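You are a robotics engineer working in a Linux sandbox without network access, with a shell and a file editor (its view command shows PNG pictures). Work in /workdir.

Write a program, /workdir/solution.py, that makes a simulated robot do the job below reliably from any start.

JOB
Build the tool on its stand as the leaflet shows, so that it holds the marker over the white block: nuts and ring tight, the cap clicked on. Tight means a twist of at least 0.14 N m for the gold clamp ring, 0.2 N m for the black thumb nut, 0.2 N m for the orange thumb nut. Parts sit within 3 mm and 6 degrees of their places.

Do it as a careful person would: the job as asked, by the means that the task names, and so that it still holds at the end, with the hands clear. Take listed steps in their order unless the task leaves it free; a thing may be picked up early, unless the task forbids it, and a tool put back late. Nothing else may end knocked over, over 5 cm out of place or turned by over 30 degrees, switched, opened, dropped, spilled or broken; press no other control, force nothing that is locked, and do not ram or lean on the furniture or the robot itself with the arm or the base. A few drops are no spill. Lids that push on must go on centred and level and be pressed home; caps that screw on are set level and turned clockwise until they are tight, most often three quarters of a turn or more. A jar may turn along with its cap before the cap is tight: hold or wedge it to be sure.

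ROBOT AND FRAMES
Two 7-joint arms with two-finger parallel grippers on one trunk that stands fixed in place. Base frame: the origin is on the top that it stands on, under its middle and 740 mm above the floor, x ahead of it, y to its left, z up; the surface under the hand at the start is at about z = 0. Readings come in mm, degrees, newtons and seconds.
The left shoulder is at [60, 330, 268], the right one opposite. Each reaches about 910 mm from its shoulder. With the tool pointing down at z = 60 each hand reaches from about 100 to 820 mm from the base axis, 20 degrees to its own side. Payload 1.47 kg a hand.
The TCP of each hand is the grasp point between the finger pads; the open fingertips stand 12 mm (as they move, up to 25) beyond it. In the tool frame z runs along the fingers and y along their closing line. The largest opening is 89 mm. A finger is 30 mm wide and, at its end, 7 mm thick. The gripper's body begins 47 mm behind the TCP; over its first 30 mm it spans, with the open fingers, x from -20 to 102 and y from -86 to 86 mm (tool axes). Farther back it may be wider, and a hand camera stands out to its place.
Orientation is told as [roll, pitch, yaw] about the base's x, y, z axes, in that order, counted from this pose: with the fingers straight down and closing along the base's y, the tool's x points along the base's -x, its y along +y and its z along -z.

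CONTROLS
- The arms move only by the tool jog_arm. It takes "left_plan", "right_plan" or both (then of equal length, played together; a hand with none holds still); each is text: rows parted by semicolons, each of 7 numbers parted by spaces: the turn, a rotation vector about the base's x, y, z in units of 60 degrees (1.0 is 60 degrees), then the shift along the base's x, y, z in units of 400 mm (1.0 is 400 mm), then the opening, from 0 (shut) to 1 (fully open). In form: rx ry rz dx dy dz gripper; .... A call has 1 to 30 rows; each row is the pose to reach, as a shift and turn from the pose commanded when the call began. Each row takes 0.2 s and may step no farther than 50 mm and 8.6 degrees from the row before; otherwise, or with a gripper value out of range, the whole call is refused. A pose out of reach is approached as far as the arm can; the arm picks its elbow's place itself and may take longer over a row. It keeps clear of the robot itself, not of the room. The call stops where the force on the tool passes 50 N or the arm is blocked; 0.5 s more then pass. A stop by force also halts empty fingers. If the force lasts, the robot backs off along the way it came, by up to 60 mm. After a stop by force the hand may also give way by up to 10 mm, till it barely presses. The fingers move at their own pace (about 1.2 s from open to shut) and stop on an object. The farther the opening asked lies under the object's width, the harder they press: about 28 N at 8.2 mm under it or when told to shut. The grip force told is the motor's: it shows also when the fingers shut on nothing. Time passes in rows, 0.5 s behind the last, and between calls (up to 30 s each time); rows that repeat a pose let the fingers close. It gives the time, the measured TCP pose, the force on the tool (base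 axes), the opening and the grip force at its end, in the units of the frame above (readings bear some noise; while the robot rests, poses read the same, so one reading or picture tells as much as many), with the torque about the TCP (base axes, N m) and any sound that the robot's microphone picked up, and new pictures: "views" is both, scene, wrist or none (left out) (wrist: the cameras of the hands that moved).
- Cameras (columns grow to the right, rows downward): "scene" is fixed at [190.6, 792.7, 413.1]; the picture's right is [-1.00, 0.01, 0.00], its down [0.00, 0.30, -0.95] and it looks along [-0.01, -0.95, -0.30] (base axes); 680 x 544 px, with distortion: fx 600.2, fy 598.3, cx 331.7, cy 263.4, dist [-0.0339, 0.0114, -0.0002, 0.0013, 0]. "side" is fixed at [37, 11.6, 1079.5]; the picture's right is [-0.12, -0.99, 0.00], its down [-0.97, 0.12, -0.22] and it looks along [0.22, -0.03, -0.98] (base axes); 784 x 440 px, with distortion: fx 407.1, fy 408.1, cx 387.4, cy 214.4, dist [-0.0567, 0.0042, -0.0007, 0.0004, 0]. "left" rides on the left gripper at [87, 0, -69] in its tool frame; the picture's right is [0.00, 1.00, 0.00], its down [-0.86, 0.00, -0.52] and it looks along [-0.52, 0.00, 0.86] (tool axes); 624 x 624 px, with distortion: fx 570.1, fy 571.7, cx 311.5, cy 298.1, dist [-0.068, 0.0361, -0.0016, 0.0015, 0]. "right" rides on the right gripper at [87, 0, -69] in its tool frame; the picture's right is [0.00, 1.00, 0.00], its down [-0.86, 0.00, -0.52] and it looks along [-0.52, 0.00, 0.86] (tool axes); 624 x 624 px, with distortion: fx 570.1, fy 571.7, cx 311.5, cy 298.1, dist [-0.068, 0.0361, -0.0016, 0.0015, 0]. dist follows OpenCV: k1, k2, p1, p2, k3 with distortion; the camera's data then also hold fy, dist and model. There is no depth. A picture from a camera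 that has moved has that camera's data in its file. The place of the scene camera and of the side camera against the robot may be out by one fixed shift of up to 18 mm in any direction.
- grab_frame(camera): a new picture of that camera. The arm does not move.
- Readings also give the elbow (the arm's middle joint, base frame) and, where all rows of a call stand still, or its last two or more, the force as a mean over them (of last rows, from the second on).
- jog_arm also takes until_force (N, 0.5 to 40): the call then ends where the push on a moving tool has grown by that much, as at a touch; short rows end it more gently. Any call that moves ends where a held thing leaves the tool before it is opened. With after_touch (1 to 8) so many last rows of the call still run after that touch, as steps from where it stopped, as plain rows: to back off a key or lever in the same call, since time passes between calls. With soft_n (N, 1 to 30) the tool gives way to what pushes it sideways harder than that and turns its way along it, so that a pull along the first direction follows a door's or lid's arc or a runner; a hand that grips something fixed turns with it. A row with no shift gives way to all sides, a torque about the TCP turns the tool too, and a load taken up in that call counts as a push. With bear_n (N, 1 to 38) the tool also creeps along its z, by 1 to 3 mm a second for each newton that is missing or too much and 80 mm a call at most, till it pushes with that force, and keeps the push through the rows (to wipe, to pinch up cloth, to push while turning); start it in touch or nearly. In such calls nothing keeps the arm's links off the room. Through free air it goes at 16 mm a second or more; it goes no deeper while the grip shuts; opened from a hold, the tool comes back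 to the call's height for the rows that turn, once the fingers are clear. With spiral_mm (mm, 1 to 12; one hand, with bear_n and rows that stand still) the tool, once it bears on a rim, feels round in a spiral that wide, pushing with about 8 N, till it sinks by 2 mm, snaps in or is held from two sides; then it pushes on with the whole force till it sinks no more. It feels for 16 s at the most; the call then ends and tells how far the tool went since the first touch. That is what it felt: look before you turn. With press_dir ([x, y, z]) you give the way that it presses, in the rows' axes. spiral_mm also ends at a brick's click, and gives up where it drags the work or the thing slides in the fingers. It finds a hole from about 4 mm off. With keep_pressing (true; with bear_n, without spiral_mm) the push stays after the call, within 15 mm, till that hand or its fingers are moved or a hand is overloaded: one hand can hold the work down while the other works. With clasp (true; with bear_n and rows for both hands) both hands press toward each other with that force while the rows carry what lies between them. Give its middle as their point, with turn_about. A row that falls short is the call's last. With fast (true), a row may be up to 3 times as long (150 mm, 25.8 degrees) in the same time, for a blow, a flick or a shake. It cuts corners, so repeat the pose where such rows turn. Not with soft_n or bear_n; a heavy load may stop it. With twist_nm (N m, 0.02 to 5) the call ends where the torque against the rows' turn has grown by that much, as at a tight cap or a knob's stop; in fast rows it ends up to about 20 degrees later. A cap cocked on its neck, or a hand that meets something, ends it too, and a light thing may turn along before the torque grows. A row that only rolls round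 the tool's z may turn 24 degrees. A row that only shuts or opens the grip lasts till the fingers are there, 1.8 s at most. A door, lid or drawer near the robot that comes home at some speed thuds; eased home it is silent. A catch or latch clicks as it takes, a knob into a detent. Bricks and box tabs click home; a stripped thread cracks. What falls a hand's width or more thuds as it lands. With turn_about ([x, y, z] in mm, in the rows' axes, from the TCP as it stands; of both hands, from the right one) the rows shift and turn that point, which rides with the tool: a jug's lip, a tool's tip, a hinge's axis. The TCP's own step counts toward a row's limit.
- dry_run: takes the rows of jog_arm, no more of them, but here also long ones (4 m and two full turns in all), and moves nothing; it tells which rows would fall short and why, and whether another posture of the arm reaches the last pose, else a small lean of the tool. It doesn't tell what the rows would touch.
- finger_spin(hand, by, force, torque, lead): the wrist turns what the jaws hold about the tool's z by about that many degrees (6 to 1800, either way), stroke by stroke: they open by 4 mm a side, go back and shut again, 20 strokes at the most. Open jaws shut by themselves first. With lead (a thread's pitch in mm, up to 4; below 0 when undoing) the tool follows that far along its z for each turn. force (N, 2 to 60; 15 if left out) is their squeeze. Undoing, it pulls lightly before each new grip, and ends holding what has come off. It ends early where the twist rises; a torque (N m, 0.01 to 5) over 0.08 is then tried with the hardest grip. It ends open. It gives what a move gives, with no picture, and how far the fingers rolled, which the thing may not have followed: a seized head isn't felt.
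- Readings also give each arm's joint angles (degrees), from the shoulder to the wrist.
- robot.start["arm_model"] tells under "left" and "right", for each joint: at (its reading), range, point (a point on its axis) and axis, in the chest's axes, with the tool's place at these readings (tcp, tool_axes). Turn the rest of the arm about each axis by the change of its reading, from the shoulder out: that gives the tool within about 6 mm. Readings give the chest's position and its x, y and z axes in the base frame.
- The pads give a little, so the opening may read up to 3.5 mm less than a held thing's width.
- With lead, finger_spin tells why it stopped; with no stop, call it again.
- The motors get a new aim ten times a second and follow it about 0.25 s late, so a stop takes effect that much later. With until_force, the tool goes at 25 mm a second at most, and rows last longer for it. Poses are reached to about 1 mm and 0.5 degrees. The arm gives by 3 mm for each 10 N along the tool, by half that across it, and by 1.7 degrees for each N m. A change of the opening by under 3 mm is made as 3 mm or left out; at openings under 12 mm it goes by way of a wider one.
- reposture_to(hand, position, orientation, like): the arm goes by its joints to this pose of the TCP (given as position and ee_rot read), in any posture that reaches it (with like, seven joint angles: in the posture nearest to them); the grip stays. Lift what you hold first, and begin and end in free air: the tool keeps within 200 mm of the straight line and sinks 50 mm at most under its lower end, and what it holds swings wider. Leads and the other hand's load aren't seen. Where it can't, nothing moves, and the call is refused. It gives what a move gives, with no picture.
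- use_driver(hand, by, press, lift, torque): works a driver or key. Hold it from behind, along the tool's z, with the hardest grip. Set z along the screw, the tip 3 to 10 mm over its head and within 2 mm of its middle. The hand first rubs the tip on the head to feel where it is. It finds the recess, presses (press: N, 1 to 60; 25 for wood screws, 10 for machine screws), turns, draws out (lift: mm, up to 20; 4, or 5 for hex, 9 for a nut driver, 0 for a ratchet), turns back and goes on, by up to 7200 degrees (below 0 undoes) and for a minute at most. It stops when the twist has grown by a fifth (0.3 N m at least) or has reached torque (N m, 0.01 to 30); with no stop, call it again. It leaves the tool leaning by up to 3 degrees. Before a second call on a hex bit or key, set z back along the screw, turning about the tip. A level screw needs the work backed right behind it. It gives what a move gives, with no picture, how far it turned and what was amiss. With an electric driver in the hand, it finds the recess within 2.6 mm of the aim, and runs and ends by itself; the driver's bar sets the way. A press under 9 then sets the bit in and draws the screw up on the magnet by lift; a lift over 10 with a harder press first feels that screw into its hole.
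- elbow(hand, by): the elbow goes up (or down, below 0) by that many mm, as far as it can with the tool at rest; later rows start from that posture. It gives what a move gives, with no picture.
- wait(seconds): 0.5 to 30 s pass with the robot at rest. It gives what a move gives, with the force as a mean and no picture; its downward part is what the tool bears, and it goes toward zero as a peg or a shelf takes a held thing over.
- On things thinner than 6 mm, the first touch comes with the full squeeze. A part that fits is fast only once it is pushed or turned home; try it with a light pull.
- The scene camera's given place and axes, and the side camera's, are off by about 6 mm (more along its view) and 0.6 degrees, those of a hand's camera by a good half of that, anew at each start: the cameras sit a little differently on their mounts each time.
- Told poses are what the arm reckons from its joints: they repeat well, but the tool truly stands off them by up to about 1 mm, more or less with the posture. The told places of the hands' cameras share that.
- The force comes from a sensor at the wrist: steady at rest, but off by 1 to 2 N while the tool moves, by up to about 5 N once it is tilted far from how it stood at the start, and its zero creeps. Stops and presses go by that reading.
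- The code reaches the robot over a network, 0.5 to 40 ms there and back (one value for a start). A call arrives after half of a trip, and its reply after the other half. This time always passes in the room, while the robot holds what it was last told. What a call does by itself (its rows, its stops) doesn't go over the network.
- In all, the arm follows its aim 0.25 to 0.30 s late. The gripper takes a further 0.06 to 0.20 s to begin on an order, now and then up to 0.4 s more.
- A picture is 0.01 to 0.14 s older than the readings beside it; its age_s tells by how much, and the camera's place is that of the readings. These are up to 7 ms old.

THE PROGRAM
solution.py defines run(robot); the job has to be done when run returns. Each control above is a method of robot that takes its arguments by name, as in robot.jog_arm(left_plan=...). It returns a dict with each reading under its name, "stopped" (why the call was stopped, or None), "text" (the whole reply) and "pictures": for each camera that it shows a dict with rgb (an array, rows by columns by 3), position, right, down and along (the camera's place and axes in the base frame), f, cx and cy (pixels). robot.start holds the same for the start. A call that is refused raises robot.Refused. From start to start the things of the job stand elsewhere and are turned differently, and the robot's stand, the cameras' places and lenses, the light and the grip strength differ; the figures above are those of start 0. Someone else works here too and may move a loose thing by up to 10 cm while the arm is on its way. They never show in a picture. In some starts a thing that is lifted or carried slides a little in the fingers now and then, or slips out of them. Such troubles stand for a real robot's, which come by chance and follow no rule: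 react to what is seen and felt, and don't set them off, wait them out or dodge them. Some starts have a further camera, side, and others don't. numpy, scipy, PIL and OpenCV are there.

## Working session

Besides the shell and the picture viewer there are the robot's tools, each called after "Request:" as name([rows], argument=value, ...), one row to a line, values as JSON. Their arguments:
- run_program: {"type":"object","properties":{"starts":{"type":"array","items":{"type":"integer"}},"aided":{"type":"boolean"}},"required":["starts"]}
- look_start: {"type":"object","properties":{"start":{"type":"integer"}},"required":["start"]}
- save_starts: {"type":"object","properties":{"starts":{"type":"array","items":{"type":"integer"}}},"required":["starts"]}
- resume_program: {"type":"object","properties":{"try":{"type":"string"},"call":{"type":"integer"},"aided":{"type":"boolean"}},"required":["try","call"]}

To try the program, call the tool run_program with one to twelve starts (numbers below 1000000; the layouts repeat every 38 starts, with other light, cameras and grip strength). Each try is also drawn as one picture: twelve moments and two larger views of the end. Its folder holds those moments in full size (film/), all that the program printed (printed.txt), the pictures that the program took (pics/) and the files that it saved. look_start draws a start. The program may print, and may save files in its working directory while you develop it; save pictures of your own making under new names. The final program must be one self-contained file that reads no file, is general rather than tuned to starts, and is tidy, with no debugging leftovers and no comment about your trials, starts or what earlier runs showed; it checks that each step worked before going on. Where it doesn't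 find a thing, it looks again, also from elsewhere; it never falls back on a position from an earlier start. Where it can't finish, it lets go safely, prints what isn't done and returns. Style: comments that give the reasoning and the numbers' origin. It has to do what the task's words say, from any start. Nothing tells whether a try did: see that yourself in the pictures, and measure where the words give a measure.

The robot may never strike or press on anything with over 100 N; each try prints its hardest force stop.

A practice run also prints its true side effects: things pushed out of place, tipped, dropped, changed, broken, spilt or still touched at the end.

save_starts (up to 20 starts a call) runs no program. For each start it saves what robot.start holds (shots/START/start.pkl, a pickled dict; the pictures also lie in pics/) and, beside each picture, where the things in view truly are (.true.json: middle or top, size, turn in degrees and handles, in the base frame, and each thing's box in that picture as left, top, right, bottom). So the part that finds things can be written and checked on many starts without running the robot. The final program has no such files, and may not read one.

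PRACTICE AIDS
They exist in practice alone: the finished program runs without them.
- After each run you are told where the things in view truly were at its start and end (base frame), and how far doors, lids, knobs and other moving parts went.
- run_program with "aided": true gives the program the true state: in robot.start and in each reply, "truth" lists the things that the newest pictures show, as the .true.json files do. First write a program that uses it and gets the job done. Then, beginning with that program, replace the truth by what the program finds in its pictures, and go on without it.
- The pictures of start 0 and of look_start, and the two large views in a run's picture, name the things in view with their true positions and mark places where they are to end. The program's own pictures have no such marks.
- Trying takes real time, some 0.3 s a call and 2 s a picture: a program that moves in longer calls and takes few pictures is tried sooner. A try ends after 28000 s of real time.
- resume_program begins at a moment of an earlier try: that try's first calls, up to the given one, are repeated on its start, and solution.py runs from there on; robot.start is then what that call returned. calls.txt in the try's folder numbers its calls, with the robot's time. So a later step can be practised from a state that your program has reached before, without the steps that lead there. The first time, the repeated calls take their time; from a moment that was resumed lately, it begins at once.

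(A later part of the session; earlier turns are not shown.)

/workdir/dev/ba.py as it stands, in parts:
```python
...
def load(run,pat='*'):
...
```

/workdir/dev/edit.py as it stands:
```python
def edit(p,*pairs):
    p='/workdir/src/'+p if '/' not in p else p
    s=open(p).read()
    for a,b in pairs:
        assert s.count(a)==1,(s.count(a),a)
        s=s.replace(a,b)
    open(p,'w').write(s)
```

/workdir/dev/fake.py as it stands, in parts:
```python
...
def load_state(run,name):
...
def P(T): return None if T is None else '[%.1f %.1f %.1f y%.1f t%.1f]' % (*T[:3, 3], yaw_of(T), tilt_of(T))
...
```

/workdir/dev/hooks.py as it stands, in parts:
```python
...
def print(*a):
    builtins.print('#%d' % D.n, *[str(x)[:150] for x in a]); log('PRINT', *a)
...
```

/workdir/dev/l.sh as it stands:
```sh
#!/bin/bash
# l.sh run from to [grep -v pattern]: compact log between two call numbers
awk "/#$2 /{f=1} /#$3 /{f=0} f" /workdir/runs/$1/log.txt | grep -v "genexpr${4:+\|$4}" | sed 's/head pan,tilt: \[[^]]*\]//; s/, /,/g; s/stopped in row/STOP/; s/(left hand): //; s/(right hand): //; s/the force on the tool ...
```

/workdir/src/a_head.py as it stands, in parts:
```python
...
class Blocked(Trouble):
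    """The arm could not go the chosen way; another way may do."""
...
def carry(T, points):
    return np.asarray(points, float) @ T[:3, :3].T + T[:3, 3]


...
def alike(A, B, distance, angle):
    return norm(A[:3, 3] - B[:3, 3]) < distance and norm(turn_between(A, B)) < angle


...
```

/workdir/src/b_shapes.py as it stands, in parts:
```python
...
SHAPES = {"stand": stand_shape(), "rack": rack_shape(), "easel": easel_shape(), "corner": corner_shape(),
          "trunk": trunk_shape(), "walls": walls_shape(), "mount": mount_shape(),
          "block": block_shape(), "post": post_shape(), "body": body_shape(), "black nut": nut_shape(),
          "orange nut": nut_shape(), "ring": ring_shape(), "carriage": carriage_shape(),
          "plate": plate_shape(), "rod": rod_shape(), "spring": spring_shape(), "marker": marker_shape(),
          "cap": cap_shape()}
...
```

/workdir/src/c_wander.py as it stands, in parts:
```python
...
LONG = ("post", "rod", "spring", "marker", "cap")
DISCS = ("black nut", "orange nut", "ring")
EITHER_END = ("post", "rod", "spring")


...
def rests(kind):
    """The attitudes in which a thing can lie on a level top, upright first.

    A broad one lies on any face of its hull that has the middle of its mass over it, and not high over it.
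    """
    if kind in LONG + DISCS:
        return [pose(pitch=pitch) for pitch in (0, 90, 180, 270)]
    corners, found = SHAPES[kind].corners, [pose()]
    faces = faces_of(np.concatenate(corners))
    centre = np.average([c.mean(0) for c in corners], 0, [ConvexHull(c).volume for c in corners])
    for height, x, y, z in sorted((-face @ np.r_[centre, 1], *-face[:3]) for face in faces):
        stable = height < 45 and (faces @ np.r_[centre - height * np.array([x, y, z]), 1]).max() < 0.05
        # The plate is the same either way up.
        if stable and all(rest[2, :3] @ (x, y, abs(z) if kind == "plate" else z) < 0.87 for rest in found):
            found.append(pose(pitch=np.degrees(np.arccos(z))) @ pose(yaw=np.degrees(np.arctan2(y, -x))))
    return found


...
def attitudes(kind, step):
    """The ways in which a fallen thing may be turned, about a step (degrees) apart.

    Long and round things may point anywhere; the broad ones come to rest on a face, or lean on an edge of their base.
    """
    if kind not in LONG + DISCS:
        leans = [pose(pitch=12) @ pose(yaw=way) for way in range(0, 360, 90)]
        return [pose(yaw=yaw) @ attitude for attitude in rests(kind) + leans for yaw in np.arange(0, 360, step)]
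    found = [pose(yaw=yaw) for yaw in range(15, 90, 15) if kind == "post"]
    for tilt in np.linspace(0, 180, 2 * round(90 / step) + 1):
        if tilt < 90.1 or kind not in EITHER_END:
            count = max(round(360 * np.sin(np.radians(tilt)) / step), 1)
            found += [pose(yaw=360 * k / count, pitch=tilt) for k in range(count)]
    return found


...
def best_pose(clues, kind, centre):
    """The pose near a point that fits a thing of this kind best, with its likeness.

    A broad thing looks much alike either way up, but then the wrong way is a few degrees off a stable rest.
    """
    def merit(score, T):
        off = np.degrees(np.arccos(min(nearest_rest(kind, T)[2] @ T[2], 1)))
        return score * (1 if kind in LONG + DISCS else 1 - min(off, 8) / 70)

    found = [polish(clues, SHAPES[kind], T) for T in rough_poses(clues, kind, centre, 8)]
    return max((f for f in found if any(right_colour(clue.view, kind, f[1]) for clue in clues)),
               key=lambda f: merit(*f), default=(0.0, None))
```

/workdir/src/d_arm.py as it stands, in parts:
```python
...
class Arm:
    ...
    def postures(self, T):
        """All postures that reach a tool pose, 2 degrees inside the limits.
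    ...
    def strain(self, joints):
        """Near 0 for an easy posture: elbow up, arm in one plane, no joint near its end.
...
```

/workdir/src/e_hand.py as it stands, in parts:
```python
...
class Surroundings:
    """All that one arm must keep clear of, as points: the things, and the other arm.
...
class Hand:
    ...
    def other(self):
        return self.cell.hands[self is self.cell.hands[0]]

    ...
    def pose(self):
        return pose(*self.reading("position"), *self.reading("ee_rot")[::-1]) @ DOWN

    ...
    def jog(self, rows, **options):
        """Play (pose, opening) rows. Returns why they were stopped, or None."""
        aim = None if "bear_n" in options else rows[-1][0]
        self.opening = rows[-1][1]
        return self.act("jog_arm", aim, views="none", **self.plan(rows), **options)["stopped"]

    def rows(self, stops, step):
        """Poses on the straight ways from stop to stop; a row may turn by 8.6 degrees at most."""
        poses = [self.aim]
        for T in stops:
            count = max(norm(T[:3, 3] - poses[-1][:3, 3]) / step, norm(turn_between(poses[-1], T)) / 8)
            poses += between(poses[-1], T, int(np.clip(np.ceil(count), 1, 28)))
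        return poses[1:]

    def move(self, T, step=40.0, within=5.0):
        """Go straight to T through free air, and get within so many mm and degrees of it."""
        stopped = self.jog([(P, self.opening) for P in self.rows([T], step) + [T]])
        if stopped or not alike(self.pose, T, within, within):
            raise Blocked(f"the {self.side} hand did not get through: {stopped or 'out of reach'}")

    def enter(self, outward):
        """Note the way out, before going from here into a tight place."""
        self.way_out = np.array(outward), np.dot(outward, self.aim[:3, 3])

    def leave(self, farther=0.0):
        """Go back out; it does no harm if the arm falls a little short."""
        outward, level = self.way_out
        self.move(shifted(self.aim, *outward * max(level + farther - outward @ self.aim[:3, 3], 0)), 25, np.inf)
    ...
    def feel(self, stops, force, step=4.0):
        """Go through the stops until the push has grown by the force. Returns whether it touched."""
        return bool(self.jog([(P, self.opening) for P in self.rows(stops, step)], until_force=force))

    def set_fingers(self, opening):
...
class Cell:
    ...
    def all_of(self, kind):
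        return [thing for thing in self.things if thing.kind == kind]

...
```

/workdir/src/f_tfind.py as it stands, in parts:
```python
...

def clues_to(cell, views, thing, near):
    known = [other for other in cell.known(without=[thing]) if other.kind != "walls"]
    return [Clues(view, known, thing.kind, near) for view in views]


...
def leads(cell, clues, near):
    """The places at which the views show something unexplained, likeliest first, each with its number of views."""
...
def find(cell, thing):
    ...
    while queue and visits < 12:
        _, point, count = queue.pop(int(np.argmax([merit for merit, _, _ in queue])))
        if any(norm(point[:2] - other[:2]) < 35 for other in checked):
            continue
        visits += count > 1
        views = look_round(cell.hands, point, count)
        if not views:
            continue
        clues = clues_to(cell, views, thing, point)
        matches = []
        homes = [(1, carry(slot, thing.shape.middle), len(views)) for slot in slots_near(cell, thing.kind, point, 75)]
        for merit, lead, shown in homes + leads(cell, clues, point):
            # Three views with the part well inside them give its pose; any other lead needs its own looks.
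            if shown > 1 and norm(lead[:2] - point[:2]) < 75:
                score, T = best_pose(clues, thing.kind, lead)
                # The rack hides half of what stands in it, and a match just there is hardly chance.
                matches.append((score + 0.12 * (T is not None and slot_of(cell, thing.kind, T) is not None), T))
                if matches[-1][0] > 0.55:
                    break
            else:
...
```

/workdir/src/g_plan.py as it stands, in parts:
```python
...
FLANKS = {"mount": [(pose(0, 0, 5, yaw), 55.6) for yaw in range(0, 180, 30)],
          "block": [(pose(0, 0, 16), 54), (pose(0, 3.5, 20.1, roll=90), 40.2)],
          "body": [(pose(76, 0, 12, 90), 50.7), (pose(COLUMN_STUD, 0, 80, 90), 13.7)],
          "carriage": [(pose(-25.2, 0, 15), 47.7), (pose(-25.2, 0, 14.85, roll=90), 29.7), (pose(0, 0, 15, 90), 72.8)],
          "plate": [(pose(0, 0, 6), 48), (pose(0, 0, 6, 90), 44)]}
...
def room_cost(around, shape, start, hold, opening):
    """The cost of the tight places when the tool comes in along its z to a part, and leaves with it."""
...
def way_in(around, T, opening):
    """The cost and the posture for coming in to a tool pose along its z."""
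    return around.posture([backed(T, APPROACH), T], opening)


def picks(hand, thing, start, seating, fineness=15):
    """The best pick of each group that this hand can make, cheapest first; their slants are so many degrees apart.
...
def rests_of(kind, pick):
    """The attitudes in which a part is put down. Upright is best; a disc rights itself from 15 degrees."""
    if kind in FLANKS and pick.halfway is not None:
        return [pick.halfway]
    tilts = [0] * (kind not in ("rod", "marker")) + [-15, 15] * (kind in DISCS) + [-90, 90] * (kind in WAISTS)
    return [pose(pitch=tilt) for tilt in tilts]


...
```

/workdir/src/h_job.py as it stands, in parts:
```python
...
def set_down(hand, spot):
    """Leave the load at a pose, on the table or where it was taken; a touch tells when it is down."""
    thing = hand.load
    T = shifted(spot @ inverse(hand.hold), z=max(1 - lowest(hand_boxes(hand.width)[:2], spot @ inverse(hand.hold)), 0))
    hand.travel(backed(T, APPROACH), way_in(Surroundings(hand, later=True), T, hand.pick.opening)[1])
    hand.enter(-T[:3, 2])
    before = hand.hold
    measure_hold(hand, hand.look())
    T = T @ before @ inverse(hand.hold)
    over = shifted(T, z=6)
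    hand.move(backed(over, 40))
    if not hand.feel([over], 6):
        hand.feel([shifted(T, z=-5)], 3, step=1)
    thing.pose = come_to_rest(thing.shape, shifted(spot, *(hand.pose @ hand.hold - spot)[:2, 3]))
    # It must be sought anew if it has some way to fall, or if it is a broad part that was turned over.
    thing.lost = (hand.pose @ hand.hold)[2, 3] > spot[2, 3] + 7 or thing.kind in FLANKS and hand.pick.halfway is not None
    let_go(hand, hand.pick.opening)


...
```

```bash
cd /workdir && grep -H "would meet the robot" runs/0[234]*/log.txt | sed 's/\/log.txt://; s/runs\///; s/F \[[^]]*\] M \[[^]]*\]//; s/out of reach, approached as far as the arm can//; s/the arm would meet the robot.s body//; s/ and [0-9.]* degrees//' | cut -c1-190 | awk 'NR<=60'; python - <<'E'
import pickle,glob
s=pickle.load(open(sorted(glob.glob('/workdir/shots/*/start.pkl'))[0],'rb'))
print(s['arm_model']['left']['range'], s['arm_model']['left']['point'])
E
grep -n "COLUMNS" src/*.py | head; grep -n "trunk" src/b_shapes.py
```

```text
031_start12  #104 t205/241 jog r 4  [179.7, -277.9, 69.1] [0.1, -44.9, -94.4]  w 71.7 0.0 right hand : row 3 (row 3: ; short by 8.0 mm)
031_start12  #112 t217/252 jog r 4  [180.1, -277.6, 69.3] [0.1, 45.0, 85.8]  w 71.7 0.1 right hand : row 3 (row 3: ; short by 8.0 mm)
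031_start12  #120 t229/263 jog r 4  [180.1, -277.4, 70.1] [-0.1, -44.9, -94.1]  w 71.7 0.0 right hand : row 3 (row 3: ; short by 10.0 mm)
031_start12  #130 t242/274 jog r 4  [170.7, -397.8, 87.5] [-0.1, -45.2, 86.1]  w 71.7 0.0 right hand : row 2 (row 2: ; short by 5.0 mm)
031_start12  #139 t254/285 jog r 4  [180.0, -277.8, 68.2] [0.1, 45.2, 86.1]  w 71.7 0.0 right hand : row 3 (row 3: ; short by 7.0 mm)
031_start12  #147 t267/295 jog r 4  [179.9, -277.2, 69.3] [-0.1, -45.0, -93.8]  w 71.7 0.0 right hand : row 3 (row 3: ; short by 8.0 mm)
031_start12  #160 t288/313 jog l 4  [180.3, -277.0, 71.4] [-0.1, -44.9, -93.5]  w 69.9 0.0 left hand : row 3 (row 3: ; short by 11.0 mm)
031_start12  #171 t307/328 jog r 4  [172.2, -396.1, 85.2] [0.2, 45.0, -93.5]  w 71.7 0.1 right hand : row 3 (row 3: ; short by 32.0 mm)
031_start12  #180 t322/340 jog r 4  [180.0, -277.2, 69.7] [0.1, 45.3, 86.1]  w 71.7 0.1 right hand : row 3 (row 3: ; short by 8.0 mm)
031_start12  #189 t334/350 jog r 4  [171.5, -396.7, 85.8] [0.1, -45.1, 86.1]  w 71.7 0.1 right hand : row 2 (row 2: ; short by 4.0 mm)
031_start13  #488 t844/1017 jog l 4  [136.1, 213.1, 116.8] [0.0, -0.1, -153.6]  w 63.6 0.0 left hand : row 2 (row 2: ; short by 24.0 mm)
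031_start13  #501 t862/1033 jog l 4  [137.0, 212.2, 158.4] [-0.1, 0.2, 26.1]  w 63.6 0.0 left hand : row 1 (row 1: ; short by 32.0 mm)
031_start13  #512 t879/1047 jog l 4  [136.3, 214.4, 155.8] [0.2, 0.1, -153.8]  w 63.6 0.1 left hand : row 1 (row 1: ; short by 31.0 mm)
031_start13  #525 t903/1074 jog l 4  [137.0, 212.0, 158.8] [-0.1, 0.2, 26.1]  w 63.6 0.1 left hand : row 1 (row 1: ; short by 32.0 mm)
031_start13  #536 t920/1090 jog l 4  [136.2, 213.4, 117.0] [-0.1, 0.0, -153.5]  w 63.6 0.1 left hand : row 2 (row 2: ; short by 24.0 mm)
031_start13  #549 t944/1116 jog l 4  [137.1, 212.2, 158.7] [0.0, -0.1, 26.3]  w 63.6 0.0 left hand : row 1 (row 1: ; short by 32.0 mm)
033_start19  #1863 t2263/3233 jog l 17  [289.7, 50.0, 159.1] [0.1, -0.1, -7.8]  w 34.0 0.0 left hand : row 15 (row 15: ; short by 1.0 mm)
033_start19  #1864 t2263/3234 jog l 7 {'until_force': 8} [289.6, 50.0, 159.5] [0.1, 0.0, -7.9]  w 34.0 0.1 left hand : row 1 (row 1: ; short by 3.0 mm)
033_start19  #1865 t2265/3235 jog l 4  [289.4, 50.7, 132.4] [0.1, 0.0, -7.9]  w 34.0 0.1 left hand : row 3 (row 3: ; short by 0.0 mm)
033_start19  #1939 t2416/3371 jog l 20  [289.2, 50.1, 169.8] [0.1, 0.0, -7.7]  w 34.4 0.1 left hand : row 11 (row 11: ; short by 0.0 mm)
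033_start24  #190 t350/715 jog l 17  [290.4, 150.4, 163.5] [0.3, 0.0, 9.3]  w 34.3 0.1 left hand : row 16 (row 16: ; short by 1.0 mm)
033_start24  #191 t351/716 jog l 7 {'until_force': 8} [290.5, 150.4, 163.7] [0.3, 0.0, 9.8]  w 34.3 0.1 left hand : row 1 (row 1: ; short by 3.0 mm)
033_start24  #192 t352/717 jog l 4  [290.4, 150.3, 163.0] [0.3, 0.0, 9.8]  w 34.3 0.0 left hand : row 2 (row 2: ; short by 24.0 mm)
036_start0  #22 dry left hand would fall short: row 25 (row 25: ; short by 0.0 mm; another posture of the arm reaches the last pose)
036_start0  #23 t75/57 jog l 25  [389.9, 330.1, 329.9] [-21.7, 1.2, -87.4]  w 88.8 0.0 left hand : row 25 (row 25: ; short by 0.0 mm)
041_start29  #259 t497/610 jog l 3 {'until_force': 8} [171.6, 297.2, 49.7] [0.2, -30.0, -174.1]  w 41.6 0.0 q 3,-24,4,174,9,60,5 left hand : row 1 (row 1: ; short by 4.0 mm)
041_start29  #272 t525/645 jog l 4  [182.8, 320.4, 60.8] [-0.1, -45.0, -134.7]  w 41.6 0.1 q -42,-10,20,164,20,70,7 left hand : row 3 (row 3: ; short by 19.0 mm)
041_start29  #297 t573/715 jog l 4  [169.4, 320.6, 93.4] [9.3, -24.7, -179.0]  w 42.5 0.0 q 52,-92,-73,170,-49,106,50 left hand : row 2 (row 2: ; short by 20.0 mm)
041_start32  #350 t693/852 jog l 5 {'until_force': 8} [167.6, 341.8, 51.8] [-1.5, -25.6, -179.9]  w 42.0 0.0 q 20,-36,-28,177,-20,63,13 left hand : row 1 (row 1: ; short by 3.0 mm)
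041_start32  #363 t720/885 jog l 4  [176.4, 369.2, 52.4] [0.0, -44.9, -112.5]  w 41.6 0.0 q -43,-8,-3,165,16,67,9 left hand : row 3 (row 3: ; short by 7.0 mm)
041_start32  #374 t742/912 jog l 3 {'until_force': 8} [177.1, 351.8, 42.3] [0.1, 45.1, 37.9]  w 41.6 0.0 q 54,-24,-88,162,-15,67,-154 left hand : row 3 (row 3: ; short by 3.0 mm)
041_start32  #428 t838/1012 jog l 3 {'until_force': 8} [172.9, 335.3, 47.7] [0.0, -44.9, 175.1]  w 42.4 0.0 q 5,-4,-4,162,-3,67,-1 left hand : row 2 (row 2: ; short by 5.0 mm)
042_start42  #67 t155/393 jog l 8 {'until_force': 8} [23.4, 135.1, 64.5] [0.0, 0.0, -155.2]  w 69.8 0.1 q 86,-45,24,181,24,44,110 left hand : row 1 (row 1: ; short by 4.0 mm)
042_start42  #87 t190/427 jog l 8 {'until_force': 8} [25.3, 133.5, 61.9] [0.2, 0.0, 25.1]  w 69.4 0.0 q 86,-43,24,181,24,42,-70 left hand : row 2 (row 2: ; short by 5.0 mm)
042_start42  #108 t224/464 jog l 8 {'until_force': 8} [23.2, 131.7, 54.3] [0.0, 0.0, -155.2]  w 69.8 0.1 q 87,-40,24,181,24,39,111 left hand : row 4 (row 4: ; short by 5.0 mm)
042_start42  #125 t253/500 jog l 8 {'until_force': 8} [18.3, 136.2, 64.4] [0.0, -0.1, 26.3]  w 69.4 0.1 q 88,-45,24,181,24,44,-66 left hand : row 1 (row 1: ; short by 4.0 mm)
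042_start53  #628 t1143/1387 jog r 4  [-30.3, -228.6, 54.3] [0.5, 45.1, -158.2]  w 63.9 0.1 q 126,-15,46,168,-14,62,157 right hand : row 3 (row 3: ; short by 12.0 mm)
042_start53  #635 t1154/1396 jog r 4  [-30.7, -228.7, 60.5] [-0.2, -40.2, 21.4]  w 63.9 0.2 q 150,-20,19,171,-18,63,-22 right hand : row 3 (row 3: ; short by 18.0 mm)
042_start53  #642 t1165/1405 jog r 4  [-30.3, -228.6, 53.5] [0.2, 45.3, -158.6]  w 63.9 0.1 q 123,-16,49,168,-13,62,156 right hand : row 3 (row 3: ; short by 12.0 mm)
042_start53  #669 t1207/1445 jog r 4  [-30.4, -228.2, 59.6] [0.1, -40.1, 21.3]  w 63.9 0.0 q 150,-20,18,171,-18,62,-22 right hand : row 3 (row 3: ; short by 17.0 mm)
042_start53  #676 t1218/1454 jog r 4  [-31.2, -228.8, 53.7] [0.1, 44.9, -158.5]  w 63.9 0.0 q 124,-16,49,168,-13,62,156 right hand : row 3 (row 3: ; short by 12.0 mm)
043_start28  #206 t430/507 jog l 11  [436.6, 305.2, 244.5] [-83.5, -78.9, 42.0]  w 53.9 27.7 q -158,33,127,167,94,56,39 left hand : row 10 (row 10: ; short by 29.0 mm)
[[-175.0, 175.0], [-116.0, 118.0], [-175.0, 175.0], [-3.0, 181.0], [-175.0, 175.0], [-95.0, 178.0], [-175.0, 175.0]] [[60.0, 330.0, 0.0], [60.0, 330.0, 0.0], [87.6, 315.4, 291.4], [128.4, 282.9, 285.9], [403.4, 64.5, 288.4], [403.4, 64.5, 288.4], [462.7, 17.0, 191.4]]
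src/b_shapes.py:135:COLUMNS = ((60, -330), (60, 330))
src/b_shapes.py:144:    for column in COLUMNS:
src/e_hand.py:49:COLUMN_SKIN = np.concatenate([hoop(60, z, 48) + (*column, 0) for column in COLUMNS for z in range(0, 320, 8)])
src/e_hand.py:54:    if norm(T[:2, 3] - COLUMNS).min() > 290:
138:def trunk_shape():
316:          "trunk": trunk_shape(), "walls": walls_shape(), "mount": mount_shape(),
```

```bash
cd /workdir && ls -d runs/*_start4 runs/*_start42; for r in $(ls -d runs/*_start4); do grep -m3 "PLAN block\|^block" $r/log.txt; done; grep -n "^block" runs/042_start42/log.txt; grep -n "block" runs/042_start42/log.txt | head -8 | cut -c1-200; sed -n 130,160p src/b_shapes.py
```

```text
runs/017_start4
runs/023_start4
runs/042_start42
block [ 12.07 131.12  -0.  ] -155.08
75:block [9.1 129.2 -0.0 y-156.2 t0.0] 
75:block [9.1 129.2 -0.0 y-156.2 t0.0] 
118:STEP 1 block at call 56
119:  PLAN block cost 4.9 (0.2s) left pick 4.8 pitch 0 graze False open 70 thing [9.1 129.2 -0.0 y-156.2 t0.0] spot None
127:    fit relocate block sup 0.84 d [ 2.24 -0.24 -0.  ] [-0.    0.    0.68]
130:    fit relocate block sup 0.70 d [-0.44  0.57 -0.  ] [-0.   0.   0.2]
134:PRINT the fingers closed to 0 mm on the block
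138: > find block
149:    best_pose block [ -9.13 114.56  45.  ] 0.58 [12.0 126.1 -0.3 y-155.7 t1.3]
    s.loop(sheet)
    s.corners.append(np.r_[sheet, sheet + (0, 0, 5), rectangle(0, 190, -214, 214, 0)])
    return s


COLUMNS = ((60, -330), (60, 330))


def trunk_shape():
    """The robot's fixed parts: the camera mast, which leans back, and a column under each shoulder."""
    s = Shape(3)
    s.cylinder(0, 0, 48, 0, 100)
    s.box(-118, 76, -27, 27, 100, 124)
    s.corners.append(np.r_[hoop(20, 124), hoop(20, 900) - (215, 0, 0)])
    for column in COLUMNS:
        s.cylinder(*column, 64, 0, 14)
        s.cylinder(*column, 49, 14, 315)
    return s


CORNERS = ((313, -470), (313, 467))     # from the stand's middle, in the base's axes


def corner_shape():
    """The room in a back corner of the bench where a spool may be kept."""
    s = Shape(4)
    s.cylinder(0, 0, 106, 0, 72)
    return s


def walls_shape():
```

```bash
cd /workdir && cat dev/fake.py && cat > dev/t47.py <<'E'
from fake import *
cell,steps=load_state('042_start42',1)
thing=cell.all_of('block')[0]
for h in cell.hands:
    around=Surroundings(h,[thing],later=True)
    for p in picks(h,thing,thing.pose,True):
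        T=p.start@inverse(p.hold)
        q=h.arm.postures(T); q=q[np.argsort(h.arm.strain(q))[:3]]
        print(h.side,round(p.cost,1),P(T),p.opening,'room',round(room_cost(around,thing.shape,p.start,p.hold,p.opening),1),'way',round(way_in(around,T,p.opening)[0],1),q.round().tolist(),h.arm.strain(q).round(1))
E
cd dev && timeout 200 python t47.py
```

```text
"""a kinematic stand-in for the robot, for planning checks"""
import sys,io; sys.path.insert(0,'/workdir/dev')
from lib import *
class Refused(Exception): pass
class Fake:
    Refused=Refused
    def __init__(s,i):
        s.start=pickle.load(open(f'/workdir/shots/{i%38}/start.pkl','rb')); s.r=dict(s.start)
        s.arm={h:Arm(s.start['arm_model'][h],pose(*s.start['chest position'])) for h in('left','right')}; s.n=0
    def setq(s,h,q,T):
        s.r=dict(s.r); s.r[h+'_joint angles']=list(q); s.r[h+'_position']=list(T[:3,3]); s.r[h+'_ee_rot']=list(Rotation.from_matrix((T@DOWN)[:3,:3]).as_euler('xyz',degrees=True)); s.r['stopped']=None; s.n+=1
        return s.r
    def reposture_to(s,hand,position,orientation,like): return s.setq(hand,like,pose(*position,*orientation[::-1])@DOWN)
    def jog_arm(s,**k):
        h='left' if 'left_plan' in k else 'right'; row=np.array(k[h+'_plan'].split(';')[-1].split(),float)
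        T=pose(*s.r[h+'_position'],*s.r[h+'_ee_rot'][::-1])@DOWN; T=twisted(T,np.r_[row[3:6]*400,np.radians(row[:3]*60)],T[:3,3])
        Q=s.arm[h].postures(T); q=Q[norm(Q-s.r[h+'_joint angles']).argmin()]; s.setq(h,q,T); s.r[h+'_grip_width']=row[6]*88.8; return s.r
    def dry_run(s,**k): return {'stopped':None}
    def grab_frame(s,camera): return {'pictures':s.start['pictures']}
def load_state(run,name):
    st=pickle.load(open(f'/workdir/runs/{run}/state_{name}.pkl','rb')); r=Fake(int(run.split('start')[1]))
    class Loader(pickle.Unpickler):
        def persistent_load(self,p): return m.__dict__[p[1]] if p[0]=='c' else SHAPES[p[1]] if p[0]=='s' else r
    cell,saved=Loader(io.BytesIO(st['blob'])).load(); r.r.update(cell.readings)
    for h in cell.hands: r.arm[h.side]=h.arm
    steps=leaflet(cell.stand)
    for s,d in zip(steps,saved): s.__dict__.update(d)
    return cell,steps
def P(T): return None if T is None else '[%.1f %.1f %.1f y%.1f t%.1f]' % (*T[:3, 3], yaw_of(T), tilt_of(T))
np.set_printoptions(precision=2,suppress=True,linewidth=200)
left 4.8 [21.9 134.9 34.0 y23.8 t180.0] 70 room 0.0 way 5.7 [[64.0, -44.0, 60.0, 179.0, 59.0, 45.0, 89.0], [56.0, -55.0, 71.0, 178.0, 69.0, 56.0, 83.0], [138.0, -44.0, -60.0, 179.0, -59.0, 45.0, 161.0]] [5.7 6.2 6.5]
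left 4.8 [21.9 134.9 34.0 y-156.2 t180.0] 70 room 0.0 way 5.7 [[64.0, -44.0, 60.0, 179.0, 59.0, 45.0, -91.0], [138.0, -44.0, -60.0, 179.0, -59.0, 45.0, -19.0], [56.0, -55.0, 71.0, 178.0, 69.0, 56.0, -97.0]] [5.7 5.7 6.2]
left 4.9 [9.1 129.2 34.0 y23.8 t180.0] 70 room 0.3 way 4.5 [[72.0, -35.0, 50.0, 178.0, 49.0, 36.0, 98.0], [65.0, -41.0, 61.0, 177.0, 58.0, 42.0, 92.0], [136.0, -35.0, -50.0, 178.0, -49.0, 36.0, 158.0]] [4.7 5.  5.1]
left 4.9 [9.1 129.2 34.0 y-156.2 t180.0] 70 room 0.3 way 4.6 [[72.0, -35.0, 50.0, 178.0, 49.0, 36.0, -82.0], [136.0, -35.0, -50.0, 178.0, -49.0, 36.0, -22.0], [65.0, -41.0, 61.0, 177.0, 58.0, 42.0, -88.0]] [4.7 4.7 5. ]
left 8.4 [-3.7 123.6 34.0 y23.8 t180.0] 63 room 2.6 way 3.3 [[88.0, -27.0, 30.0, 179.0, 29.0, 29.0, 113.0], [127.0, -27.0, -30.0, 179.0, -29.0, 29.0, 149.0], [80.0, -29.0, 41.0, 178.0, 38.0, 31.0, 107.0]] [3.5 3.5 3.6]
left 8.4 [-3.7 123.6 34.0 y-156.2 t180.0] 63 room 2.6 way 3.4 [[88.0, -27.0, 30.0, 179.0, 29.0, 29.0, -67.0], [127.0, -27.0, -30.0, 179.0, -29.0, 29.0, -31.0], [80.0, -29.0, 41.0, 178.0, 38.0, 31.0, -73.0]] [3.5 3.5 3.6]
```

```bash
cd /workdir && cat > /tmp/e.py <<'E'
import sys; sys.path.insert(0,'/workdir/dev')
from edit import edit
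edit('c_wander.py',
('''DISCS = ("black nut", "orange nut", "ring")
''','''DISCS = ("black nut", "orange nut", "ring")
BROAD = ("mount", "block", "body", "carriage", "plate")
'''),
('''    if kind in LONG + DISCS:
        return [pose(pitch=pitch)''','''    if kind not in BROAD:
        return [pose(pitch=pitch)'''),
('''    if kind not in LONG + DISCS:
        leans = [pose(pitch=12) @ pose(yaw=way) for way in range(0, 360, 90)]''',
'''    if kind in BROAD:
        leans = [pose(pitch=lean) @ pose(yaw=way) for lean in (12, 24) for way in range(0, 360, 90)]'''),
('''    A broad thing looks much alike either way up, but then the wrong way is a few degrees off a stable rest.
''','''    A broad thing looks much alike either way up, but then the wrong way is a few degrees off a stable rest,
    or sunk into the table.
'''),
('''        return score * (1 if kind in LONG + DISCS else 1 - min(off, 8) / 70)
''','''        sunk = carry(T, SHAPES[kind].skin)[:, 2].min() < -5
        return score * (1 - min(off, 8) / 70 - 0.3 * sunk if kind in BROAD else 1)
'''))
edit('f_tfind.py',
('''def clues_to(cell, views, thing, near):
    known = [other for other in cell.known(without=[thing]) if other.kind != "walls"]
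''','''def clues_to(cell, views, thing, near, matching=True):
    """A broad part may lean on the easel, and is too big to match anything that is printed there."""
    unmasked = ("walls", "easel") if matching and thing.kind in BROAD else ("walls",)
    known = [other for other in cell.known(without=[thing]) if other.kind not in unmasked]
'''),
('''        clues = clues_to(cell, views, thing, point)
        matches = []
''','''        clues, matches = clues_to(cell, views, thing, point), []
'''),
('''homes + leads(cell, clues, point):''','''homes + leads(cell, clues_to(cell, views, thing, point, matching=False), point):'''))
edit('g_plan.py',('if kind in FLANKS and pick.halfway','if kind in BROAD and pick.halfway'))
edit('h_job.py',('thing.kind in FLANKS and hand.pick.halfway','thing.kind in BROAD and hand.pick.halfway'))
edit('e_hand.py',
('''        stopped = self.jog([(P, self.opening) for P in self.rows([T], step) + [T]])
        if stopped or not alike(self.pose, T, within, within):
            raise Blocked(f"the {self.side} hand did not get through: {stopped or 'out of reach'}")
''','''        stopped = self.jog([(P, self.opening) for P in self.rows([T], step) + [T]])
        if stopped:
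            raise Blocked(f"the {self.side} hand did not get through: {stopped}")
        self.arrive(T, within)

    def arrive(self, T, within):
        """Where the arm has fallen short, it is sure to do so again, and also with the hand turned round."""
        if not alike(self.pose, T, within, within):
            self.failures += [T, T @ pose(yaw=180)] * 2
            raise Blocked(f"the {self.side} arm fell short")
'''),
('''        return bool(self.jog([(P, self.opening) for P in self.rows(stops, step)], until_force=force))
''','''        touched = bool(self.jog([(P, self.opening) for P in self.rows(stops, step)], until_force=force))
        self.arrive(stops[-1], np.inf if touched else 7)
        return touched
'''))
E
python /tmp/e.py && grep -n "LONG + DISCS" src/*.py; cat dev/hooks.py | head -120
```

```text
# ---- development hooks
import pickle, time, base64, traceback, sys, io, builtins
np.set_printoptions(precision=2, suppress=True, linewidth=220)
class D: n = 0; cell = None; file = None; fits = []; t0 = time.time(); looks = []; truth = {}; robot = None; steps = []; model = None; cams = {}; before = None
def log(*a):
    if D.file is None: D.file = open('log.txt', 'w')
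    builtins.print(*[round(float(x), 2) if isinstance(x, (float, np.floating)) else x for x in a], file=D.file, flush=True)
def print(*a):
    builtins.print('#%d' % D.n, *[str(x)[:150] for x in a]); log('PRINT', *a)
def P(T):
    return None if T is None else '[%.1f %.1f %.1f y%.1f t%.1f]' % (*T[:3, 3], yaw_of(T), tilt_of(T))
_call = Cell.call
def _logged_call(self, control, **k):
    D.cell = self
    if D.before: k = D.before(self, control, k)
    try: r = _call(self, control, **k)
    except Trouble as e:
        D.n += 1; log('  #%d' % D.n, control, 'REFUSED', e); raise
    D.n += 1
    side = k.get('hand') or k.get('camera') or ('left' if 'left_plan' in k else 'right')
    if control == 'grab_frame':
        if 'truth' in r: D.truth[D.n] = r['truth']
        log('  #%d look %s' % (D.n, side)); return r
    extra = {a: b for a, b in k.items() if not a.endswith('_plan') and a not in ('views', 'hand', 'position', 'orientation', 'like', 'press_dir')}
    if control == 'dry_run': log('  #%d dry' % D.n, r['text'][:200]); return r
    known = ('time_s', 'chest', 'left_', 'right_')
    more = [l for l in r['text'].split('\n') if l and not l.startswith(known) and 'joints allow' not in l]
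    log('  #%d t%.0f/%.0f %s %s' % (D.n, r['time_s'], time.time() - D.t0, control[:3], side[0]), len(k.get(side + '_plan', '').split(';')), extra or '', r[side + '_position'], r[side + '_ee_rot'],
        'F', r[side + '_force'], 'M', r[side + '_torque'], 'w', r[side + '_grip_width'], r[side + '_gripper_force'], 'q', ','.join('%.0f' % x for x in r[side + '_joint angles']), *more)
    return r
Cell.call = _logged_call
_look = Hand.look
def _numbered_look(self):
    v = _look(self); v.n = D.n; D.looks.append(D.n); D.cams[D.n] = (self.side, self.mount.copy(), v.opening, v.tool[:3, 3].copy()); return v
Hand.look = _numbered_look
KIND = {id(s): k for k, s in SHAPES.items()}
def note(view, who, shape, T0, T, s, **more):
    D.fits.append(dict(n=getattr(view, 'n', 0), side=view.hand.side, mount=view.hand.mount.copy(), opening=view.opening, who=who, kind=KIND.get(id(shape)), T0=T0, T=T, sup=s, **{'riders': [], 'others': [], **more}))
_fit = fit
def fit(view, shape, T, free=ON_TABLE, reaches=(6, 4, 3, 2, 2), others=(), axes=None, riders=()):
    R, s = _fit(view, shape, T, free, reaches, others, axes, riders)
    who = sys._getframe(1).f_code.co_name
    if who not in ('search', '<listcomp>', 'calibrate'):
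        A = (np.eye(4) if axes is None else axes)[:3, :3]
        log('    fit', who, KIND.get(id(shape)), 'sup %.2f' % s, 'd', A.T @ (carry(R, shape.middle) - carry(T, shape.middle)), A.T @ turn_between(T, R))
        note(view, who, shape, T, R, s, free=free, axes=axes, reaches=reaches, riders=[(KIND.get(id(a)), b) for a, b in riders], others=[(KIND.get(id(a)), b) for a, b in others])
    return R, s
_search = search
def search(view, kind, around, radius, count=4, others=()):
    r = _search(view, kind, around, radius, count, others)
    if radius < 300:
        log('    search', kind, radius, [(round(float(s), 2), (T[:2, 3] - around).round(1).tolist()) for s, T in r])
        for s, T in r[:1]: note(view, 'search', SHAPES[kind], T, T, s, others=[(KIND.get(id(a)), b) for a, b in others])
    return r
_polish = polish
def polish(clues, shape, T, *a, **k):
    s, R = _polish(clues, shape, T, *a, **k)
    who = sys._getframe(1).f_code.co_name
    if who not in ('best_pose', '<listcomp>'):
        log('    polish', who, KIND.get(id(shape)), '%.2f' % s, P(T), '->', P(R))
        for c in clues: note(c.view, who, shape, T, R, s)
    return s, R
_best_pose = best_pose
def best_pose(clues, kind, centre):
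    s, T = _best_pose(clues, kind, centre); log('    best_pose', kind, centre, '%.2f' % s, P(T))
    for c in clues if T is not None else (): note(c.view, 'best%d' % len(D.fits), SHAPES[kind], T, T, s)
    return s, T
_leads = leads
def leads(*a):
    r = _leads(*a); log('    leads', [(round(float(m), 2), p.round().tolist(), int(v)) for m, p, v in r]); return r
_plan = plan
def plan(cell, step, starts, relays=None):
    if relays is not None: return _plan(cell, step, starts, relays)
    t = time.time(); r = cost, thing, pick, spot = _plan(cell, step, starts)
    log('  PLAN %s cost %.1f (%.1fs)' % (step.kind, cost, time.time() - t), *(() if pick is None else (pick.hand.side, 'pick %.1f pitch %d graze %s open %.0f' % (pick.cost, pick.pitch, pick.grazing, pick.opening), 'thing', P(thing.pose), 'spot', P(spot))))
    return r
def _announce(name):
    f = globals()[name]
    def g(*a, **k):
        log(' >', name, *[getattr(x, 'kind', '') for x in a if hasattr(x, 'kind')]); return f(*a, **k)
    globals()[name] = g
for _name in ('find', 'set_down', 'install', 'tighten', 'press_home', 'check', 'true_up', 'recover', 'lower'): _announce(_name)
_find = find
def find(cell, thing):
    snapshot(cell, D.steps, 'find%d' % D.n)
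    _find(cell, thing); log('  FOUND', thing.kind, P(thing.pose), 'middle', thing.middle, 'in rack' * bool(thing.base)); builtins.print('#%d found' % D.n, thing.kind, P(thing.pose))
CLASSES = {c.__name__: c for c in (Thing, Step, Hand, Cell, Pick, Arm)}
class Saver(pickle.Pickler):
    def persistent_id(self, o):
        if isinstance(o, type) and CLASSES.get(o.__name__) is o: return 'c', o.__name__
        if isinstance(o, Shape): return 's', KIND[id(o)]
        if o is D.robot: return 'r', 0
class Loader(pickle.Unpickler):
    def persistent_load(self, p):
        return CLASSES[p[1]] if p[0] == 'c' else SHAPES[p[1]] if p[0] == 's' else D.robot
def snapshot(cell, steps, name):
    keep = cell.readings; cell.readings = {k: v for k, v in keep.items() if k not in ('pictures', 'truth')}
    f = io.BytesIO(); Saver(f).dump((cell, [{k: s.__dict__[k] for k in ('thing', 'turned', 'begun')} for s in steps])); cell.readings = keep
    pickle.dump(dict(n=D.n, blob=f.getvalue(), done=getattr(D, 'done', 0)), open('state_%s.pkl' % name, 'wb'))
    pickle.dump((D.fits, D.looks, D.cams), open('fits.pkl', 'wb')); pickle.dump(D.truth, open('truth.pkl', 'wb'))
def restore(robot, st):
    D.robot = robot; cell, saved = Loader(io.BytesIO(st['blob'])).load()
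    steps = leaflet(cell.stand)
    for s, d in zip(steps, saved): s.__dict__.update(d)
    D.n, D.done = st['n'], st['done']
    return cell, steps
```

```bash
cd /workdir && (cd dev; timeout 900 python t41.py 'mount|block|body|carriage|plate' > /tmp/t41.out 2>&1 &) ; Q=1 W=170 dev/l.sh 042_start72 495 572 "look" | head -90
```

```text
  #495 t942/1199 jog l 2  [290.8,195.3,133.3] [-0.1,0.2,100.4] F [-0.6,1.2,0.5] w 25.2 24.5 q 29,-34,2,164,1,50,-50
  #496 t943/1200 jog l 2  [290.8,195.3,133.3] [-0.1,0.2,97.6] F [0.1,0.8,0.2] w 25.6 24.2 q 29,-34,1,164,1,50,-53
  #497 t944/1202 jog l 2  [290.8,195.5,133.2] [-0.1,0.2,94.4] F [-0.7,1.1,0.0] w 25.6 24.5 q 30,-34,0,164,0,50,-56
  #498 t945/1203 jog l 2  [290.8,195.6,133.2] [-0.1,0.2,91.5] F [-0.2,0.8,0.5] w 26.0 25.0 q 30,-34,-0,164,0,50,-58
  #499 t946/1204 jog l 2  [290.9,195.6,133.2] [-0.2,0.2,88.6] F [0.1,0.8,0.7] w 26.0 24.8 q 31,-34,-1,164,-0,50,-61
  #500 t947/1205 jog l 2  [290.9,195.7,133.2] [-0.1,0.2,85.3] F [0.6,0.9,0.5] w 26.0 24.9 q 32,-34,-2,164,-1,50,-64
  #501 t948/1206 jog l 2  [290.8,195.6,133.0] [-0.1,0.2,82.5] F [-0.1,1.1,0.4] w 26.0 25.1 q 32,-34,-2,164,-2,50,-66
  #502 t949/1207 jog l 2  [290.8,195.6,132.9] [-0.2,0.2,79.1] F [0.2,0.6,0.7] w 25.6 25.1 q 33,-34,-3,164,-2,50,-69
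  #503 t950/1208 jog l 2  [290.8,195.6,132.9] [-0.2,0.2,76.3] F [-0.2,1.3,0.4] w 25.6 24.9 q 33,-34,-4,164,-2,50,-72
  #504 t951/1209 jog l 2  [290.9,195.7,132.9] [-0.2,0.2,73.3] F [1.0,1.2,0.1] w 25.2 25.2 q 34,-34,-4,164,-3,50,-74
  #505 t952/1210 jog l 2  [290.9,195.8,132.9] [-0.3,0.1,70.5] F [2.9,2.3,0.7] w 25.2 24.7 q 34,-35,-5,164,-3,50,-77
  #506 t955/1212 jog l 5  [290.4,195.4,132.7] [-0.1,0.1,115.3] F [-0.5,0.6,0.8] w 26.0 24.7 q 26,-34,5,164,4,50,-37
  #507 t956/1213 jog l 2  [290.9,195.6,132.8] [-0.3,0.2,70.4] F [0.8,1.9,0.6] w 25.2 24.4 q 35,-35,-5,164,-4,50,-77
  #508 t958/1215 jog l 5  [290.4,195.3,132.5] [-0.1,0.2,115.1] F [0.0,0.6,0.3] w 26.0 25.3 q 26,-34,5,164,3,50,-37
  #509 t959/1216 jog l 2  [290.8,195.5,132.6] [-0.4,0.1,70.3] F [0.6,1.3,0.9] w 25.2 24.4 q 35,-35,-5,164,-4,50,-77
  #510 t962/1218 jog l 5  [290.5,195.1,132.5] [-0.2,0.1,115.1] F [-2.9,0.2,1.6] w 26.0 24.7 q 26,-34,5,164,3,50,-37
  #511 t963/1219 jog l 2  [290.9,195.5,132.6] [-0.4,0.1,70.4] F [0.7,0.9,0.5] w 25.2 24.8 q 35,-35,-5,164,-4,50,-77
  #512 t964/1220 jog l 2  [290.9,195.5,132.6] [-0.4,0.1,69.9] F [0.0,0.9,0.2] w 34.4 0.1 q 35,-35,-5,164,-4,50,-77
  #513 t966/1221 jog l 4  [290.4,194.8,199.2] [0.0,0.1,69.9] F [-0.1,0.6,0.3] w 34.4 0.1 q 35,-41,-4,156,-3,64,-77
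 > check black nut
    fit measure_work stand sup 0.86 d [-0.08 -0.27  0.  ] [ 0.   -0.01  0.01]
    fit sits black nut sup 0.85 d [-0.09 -0.37  0.75] [-0.63 -0.17 -0.03]
STEP 7 rod at call 514
  PLAN rod cost 0.5 (3.2s) left pick 0.0 pitch 0 graze False open 22 thing [398.6 -125.7 4.0 y-82.9 t0.0] spot None
  #515 t969/1227 jog l 2  [290.5,194.9,199.0] [0.1,0.1,69.9] F [-0.4,0.8,0.5] w 21.6 0.1 q 35,-41,-4,156,-3,64,-77
  #516 t971/1228 rep l 1  [399.5,-133.3,213.6] [0.0,0.1,97.0] F [-0.6,1.3,0.2] w 21.6 0.1 q 50,21,5,92,-2,67,-28
    fit relocate rack sup 0.99 d [-0.59  2.03 -0.  ] [-0.   -0.    0.15]
  #518 t973/1230 jog l 4  [398.7,-130.2,127.4] [0.0,0.0,97.1] F [-0.2,1.1,0.7] w 21.6 0.0 q 52,25,2,100,-1,54,-28
  #519 t975/1231 jog l 8 {'until_force': 8} [399.1,-130.4,99.1] [0.0,0.0,97.1] F [-0.3,1.0,0.6] w 21.6 0.0 q 52,28,2,102,-1,51,-28
  #520 t976/1232 jog l 2  [399.1,-130.3,98.9] [0.0,0.0,97.1] F [-0.3,0.8,0.7] w 6.0 24.3 q 52,28,2,102,-1,51,-28
  #521 t978/1234 jog l 6  [398.9,-130.5,214.0] [0.0,0.0,97.1] F [-0.1,1.1,0.2] w 6.0 23.6 q 51,20,3,93,-1,67,-28
 > install rod
  #522 t981/1237 rep l 1  [318.0,38.3,246.2] [-0.3,0.1,74.8] F [0.3,1.1,0.9] w 6.0 24.1 q 46,-16,3,131,1,65,-57
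  #523 t982/1237 jog l 3  [275.7,80.2,245.8] [-0.2,0.1,74.7] F [-0.4,0.9,0.8] w 6.0 24.2 q 48,-28,1,141,0,68,-56
    fit measure_work stand sup 0.90 d [-0.1  -0.53 -0.  ] [-0.    0.01  0.02]
    fit measure_work body sup 0.88 d [ 0.2   0.12 -0.  ] [ 0.    0.03 -0.07]
    fit measure_work body sup 0.88 d [1.41 0.11 0.  ] [0.01 0.04 0.15]
    fit measure_work body sup 0.86 d [-0.99  0.13 -0.  ] [ 0.    0.02 -0.31]
 > lower rod
  #525 t983/1240 jog l 2  [275.7,80.5,216.2] [-0.2,0.1,74.8] F [-0.7,1.1,0.5] w 6.0 23.9 q 48,-27,1,145,0,62,-56
  #526 t988/1244 jog l 16 {'until_force': 6} [275.8,80.0,185.5] [-0.1,0.1,74.8] F [-0.8,1.5,1.8] w 6.0 23.4 q 48,-25,1,148,1,56,-56 STOP 16 force
  #527 t990/1246 jog l 2  [275.3,80.6,185.6] [-0.1,0.1,74.8] F [-0.6,1.2,1.1] w 14.0 0.3 q 48,-25,1,148,1,56,-57
  #528 t991/1247 jog l 5  [275.0,80.7,266.4] [-0.1,0.1,74.8] F [0.0,1.3,0.5] w 14.0 0.0 q 48,-29,1,138,1,71,-57
 > press_home rod
  #529 t993/1248 jog l 2  [275.0,80.6,266.3] [-0.1,0.1,74.8] F [-0.2,0.8,0.5] w 0.0 20.2 q 48,-29,1,138,1,71,-57
  #530 t995/1249 rep l 1  [276.8,87.2,269.5] [0.1,0.2,149.8] F [-0.1,1.4,0.4] w 0.0 20.7 q 45,-30,3,138,1,72,17
    fit measure_work stand sup 0.80 d [-0.02  0.32 -0.  ] [-0.01 -0.01  0.01]
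    fit measure_work body sup 0.80 d [-0.35 -0.05 -0.  ] [-0.01 -0.02  0.25]
    fit measure_work body sup 0.80 d [ 1.13 -0.04 -0.  ] [-0.01 -0.03  0.26]
    fit measure_work body sup 0.79 d [-1.82 -0.06  0.  ] [-0.01 -0.01  0.24]
  #532 t998/1253 jog l 10 {'until_force': 5} [277.0,87.3,221.5] [0.1,0.1,150.2] F [-0.1,1.1,0.2] w 0.0 20.2 q 46,-28,2,145,1,64,18
  #533 t1002/1255 jog l 18 {'until_force': 4} [277.5,86.9,210.9] [0.1,0.2,150.2] F [-0.2,1.2,1.4] w 0.0 19.3 q 46,-28,2,146,1,61,17 STOP 15 force
  #534 t1004/1261 jog l 8 {'bear_n': 8} [278.2,86.4,210.6] [0.2,0.5,150.2] F [-0.2,1.0,7.7] w 0.0 18.8 q 46,-28,2,146,1,61,17
  #535 t1005/1262 jog l 4  [276.5,87.5,269.1] [0.1,0.2,150.2] F [-0.3,1.4,0.6] w 0.0 19.9 q 46,-30,2,138,1,72,17
STEP 8 rod at call 535
  PLAN rod cost 0.8 (1.7s) left pick 0.0 pitch 0 graze False open 22 thing [392.8 -84.0 4.0 y-82.8 t0.0] spot None
  #536 t1008/1265 jog l 2  [276.5,87.5,268.9] [0.1,0.2,150.2] F [-0.3,1.1,0.7] w 22.0 0.1 q 46,-30,2,138,1,72,17
  #537 t1010/1266 rep l 1  [394.0,-90.8,213.2] [0.1,-0.1,97.3] F [-0.4,1.0,0.4] w 22.0 0.1 q 50,14,2,102,-0,64,-31
    fit relocate rack sup 0.98 d [ 0.09  0.16 -0.  ] [ 0.   -0.    0.02]
  #539 t1011/1269 jog l 4  [393.6,-91.1,128.0] [0.1,0.1,97.3] F [-0.4,1.3,1.0] w 22.0 0.1 q 49,19,2,110,-1,51,-30
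  #540 t1013/1270 jog l 8 {'until_force': 8} [393.9,-90.6,98.5] [0.1,0.1,97.3] F [-0.6,1.1,0.9] w 22.0 0.0 q 52,22,0,111,0,47,-31
  #541 t1015/1271 jog l 2  [393.9,-90.5,98.3] [0.1,0.1,97.3] F [-0.5,0.5,0.6] w 6.0 24.0 q 52,22,0,111,0,47,-31
  #542 t1017/1272 jog l 6  [393.7,-90.7,213.6] [0.1,0.1,97.3] F [0.2,1.3,0.9] w 6.0 23.8 q 51,13,1,102,-0,64,-31
 > install rod
  #543 t1019/1274 rep l 1  [266.0,39.3,245.7] [0.2,0.2,119.9] F [-0.3,0.8,0.6] w 6.0 24.2 q 53,-23,1,136,1,66,-6
  #544 t1020/1275 jog l 3  [308.7,82.0,246.1] [0.0,0.1,120.2] F [-0.1,1.1,0.3] w 6.0 24.1 q 50,-24,-4,137,-2,67,-13
    fit measure_work stand sup 0.85 d [-0.1  -0.01  0.  ] [ 0.   -0.01  0.  ]
    fit measure_work body sup 0.83 d [-0.03  0.09  0.  ] [-0.01 -0.    0.09]
    fit measure_work body sup 0.84 d [1.45 0.1  0.  ] [-0.01 -0.01  0.09]
    fit measure_work body sup 0.84 d [-1.5   0.09  0.  ] [-0.01  0.    0.08]
 > lower rod
  #546 t1021/1278 jog l 2  [308.4,81.8,215.6] [0.0,0.1,120.2] F [-0.2,1.1,0.6] w 6.0 23.3 q 49,-22,-4,141,-2,61,-13
  #547 t1024/1281 jog l 16 {'until_force': 6} [308.2,81.1,198.5] [0.0,0.1,120.2] F [0.2,0.9,1.0] w 6.0 24.2 q 49,-21,-4,143,-2,58,-13 STOP 10 force
  #549 t1025/1283 jog l 4 {'bear_n': 10,'soft_n': 2} [309.7,80.6,198.2] [0.0,0.3,120.2] F [-1.6,1.9,9.5] w 6.0 23.7 q 49,-21,-4,143,-2,58,-14
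  #550 t1026/1284 jog l 2  [308.3,82.0,199.9] [0.1,0.1,120.2] F [-0.2,1.2,0.4] w 6.0 24.5 q 49,-21,-4,143,-2,58,-14
  #551 t1027/1285 jog l 8 {'until_force': 6} [309.2,80.7,198.3] [0.1,0.2,120.2] F [-0.2,1.2,0.7] w 6.0 23.7 q 49,-21,-4,143,-2,58,-14 STOP 2 force
  #553 t1029/1288 jog l 4 {'bear_n': 10,'soft_n': 2} [310.5,79.4,197.9] [0.0,0.4,120.2] F [-1.6,1.8,9.2] w 6.0 24.1 q 49,-21,-4,143,-1,58,-14
  #554 t1030/1289 jog l 2  [309.3,80.9,199.3] [0.1,0.1,120.2] F [-0.6,1.3,-1.1] w 6.0 24.2 q 49,-21,-4,143,-1,58,-14
  #555 t1031/1290 jog l 8 {'until_force': 6} [310.6,79.8,199.0] [0.2,0.1,120.2] F [-2.0,1.8,-0.2] w 6.0 24.2 q 49,-21,-4,142,-1,58,-14 STOP 2 force
  #557 t1032/1293 jog l 4 {'bear_n': 10,'soft_n': 2} [311.4,78.4,198.1] [0.1,0.5,120.3] F [-1.9,2.5,8.0] w 6.0 23.6 q 49,-20,-4,143,-1,58,-14
  #558 t1033/1294 jog l 2  [310.1,79.9,198.2] [0.0,-0.2,120.3] F [-0.7,1.8,-4.0] w 6.0 24.0 q 49,-20,-3,142,-1,58,-14
  #559 t1034/1295 jog l 8 {'until_force': 6} [311.2,78.2,198.1] [0.1,-0.1,120.3] F [-1.9,2.4,-0.3] w 6.0 23.9 q 49,-20,-3,142,-1,58,-14 STOP 2 force
  #561 t1036/1297 jog l 4 {'bear_n': 10,'soft_n': 2} [311.8,77.1,197.2] [0.1,0.4,120.3] F [-2.8,3.9,9.5] w 6.0 24.8 q 48,-20,-3,142,-1,57,-14
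  #562 t1037/1299 jog l 2  [310.4,78.7,198.9] [0.1,-0.1,120.3] F [-0.4,2.9,-1.6] w 6.0 24.2 q 48,-20,-3,142,-1,58,-14
  #563 t1038/1300 jog l 8 {'until_force': 6} [310.9,78.5,198.5] [0.2,0.1,120.3] F [-0.8,1.4,0.1] w 5.6 24.4 q 48,-20,-3,142,-1,58,-14 STOP 2 force
  #565 t1039/1303 jog l 4 {'bear_n': 10,'soft_n': 2} [311.6,78.0,197.9] [0.1,0.4,120.3] F [-1.7,2.1,8.0] w 5.6 24.8 q 48,-20,-3,142,-1,57,-14
PRINT the rod does not go in
 > recover
  #566 t1040/1304 jog l 4  [310.0,79.4,244.5] [0.5,-0.3,120.3] F [0.2,1.1,0.3] w 5.6 24.2 q 48,-23,-3,136,-1,67,-14
 > set_down
```

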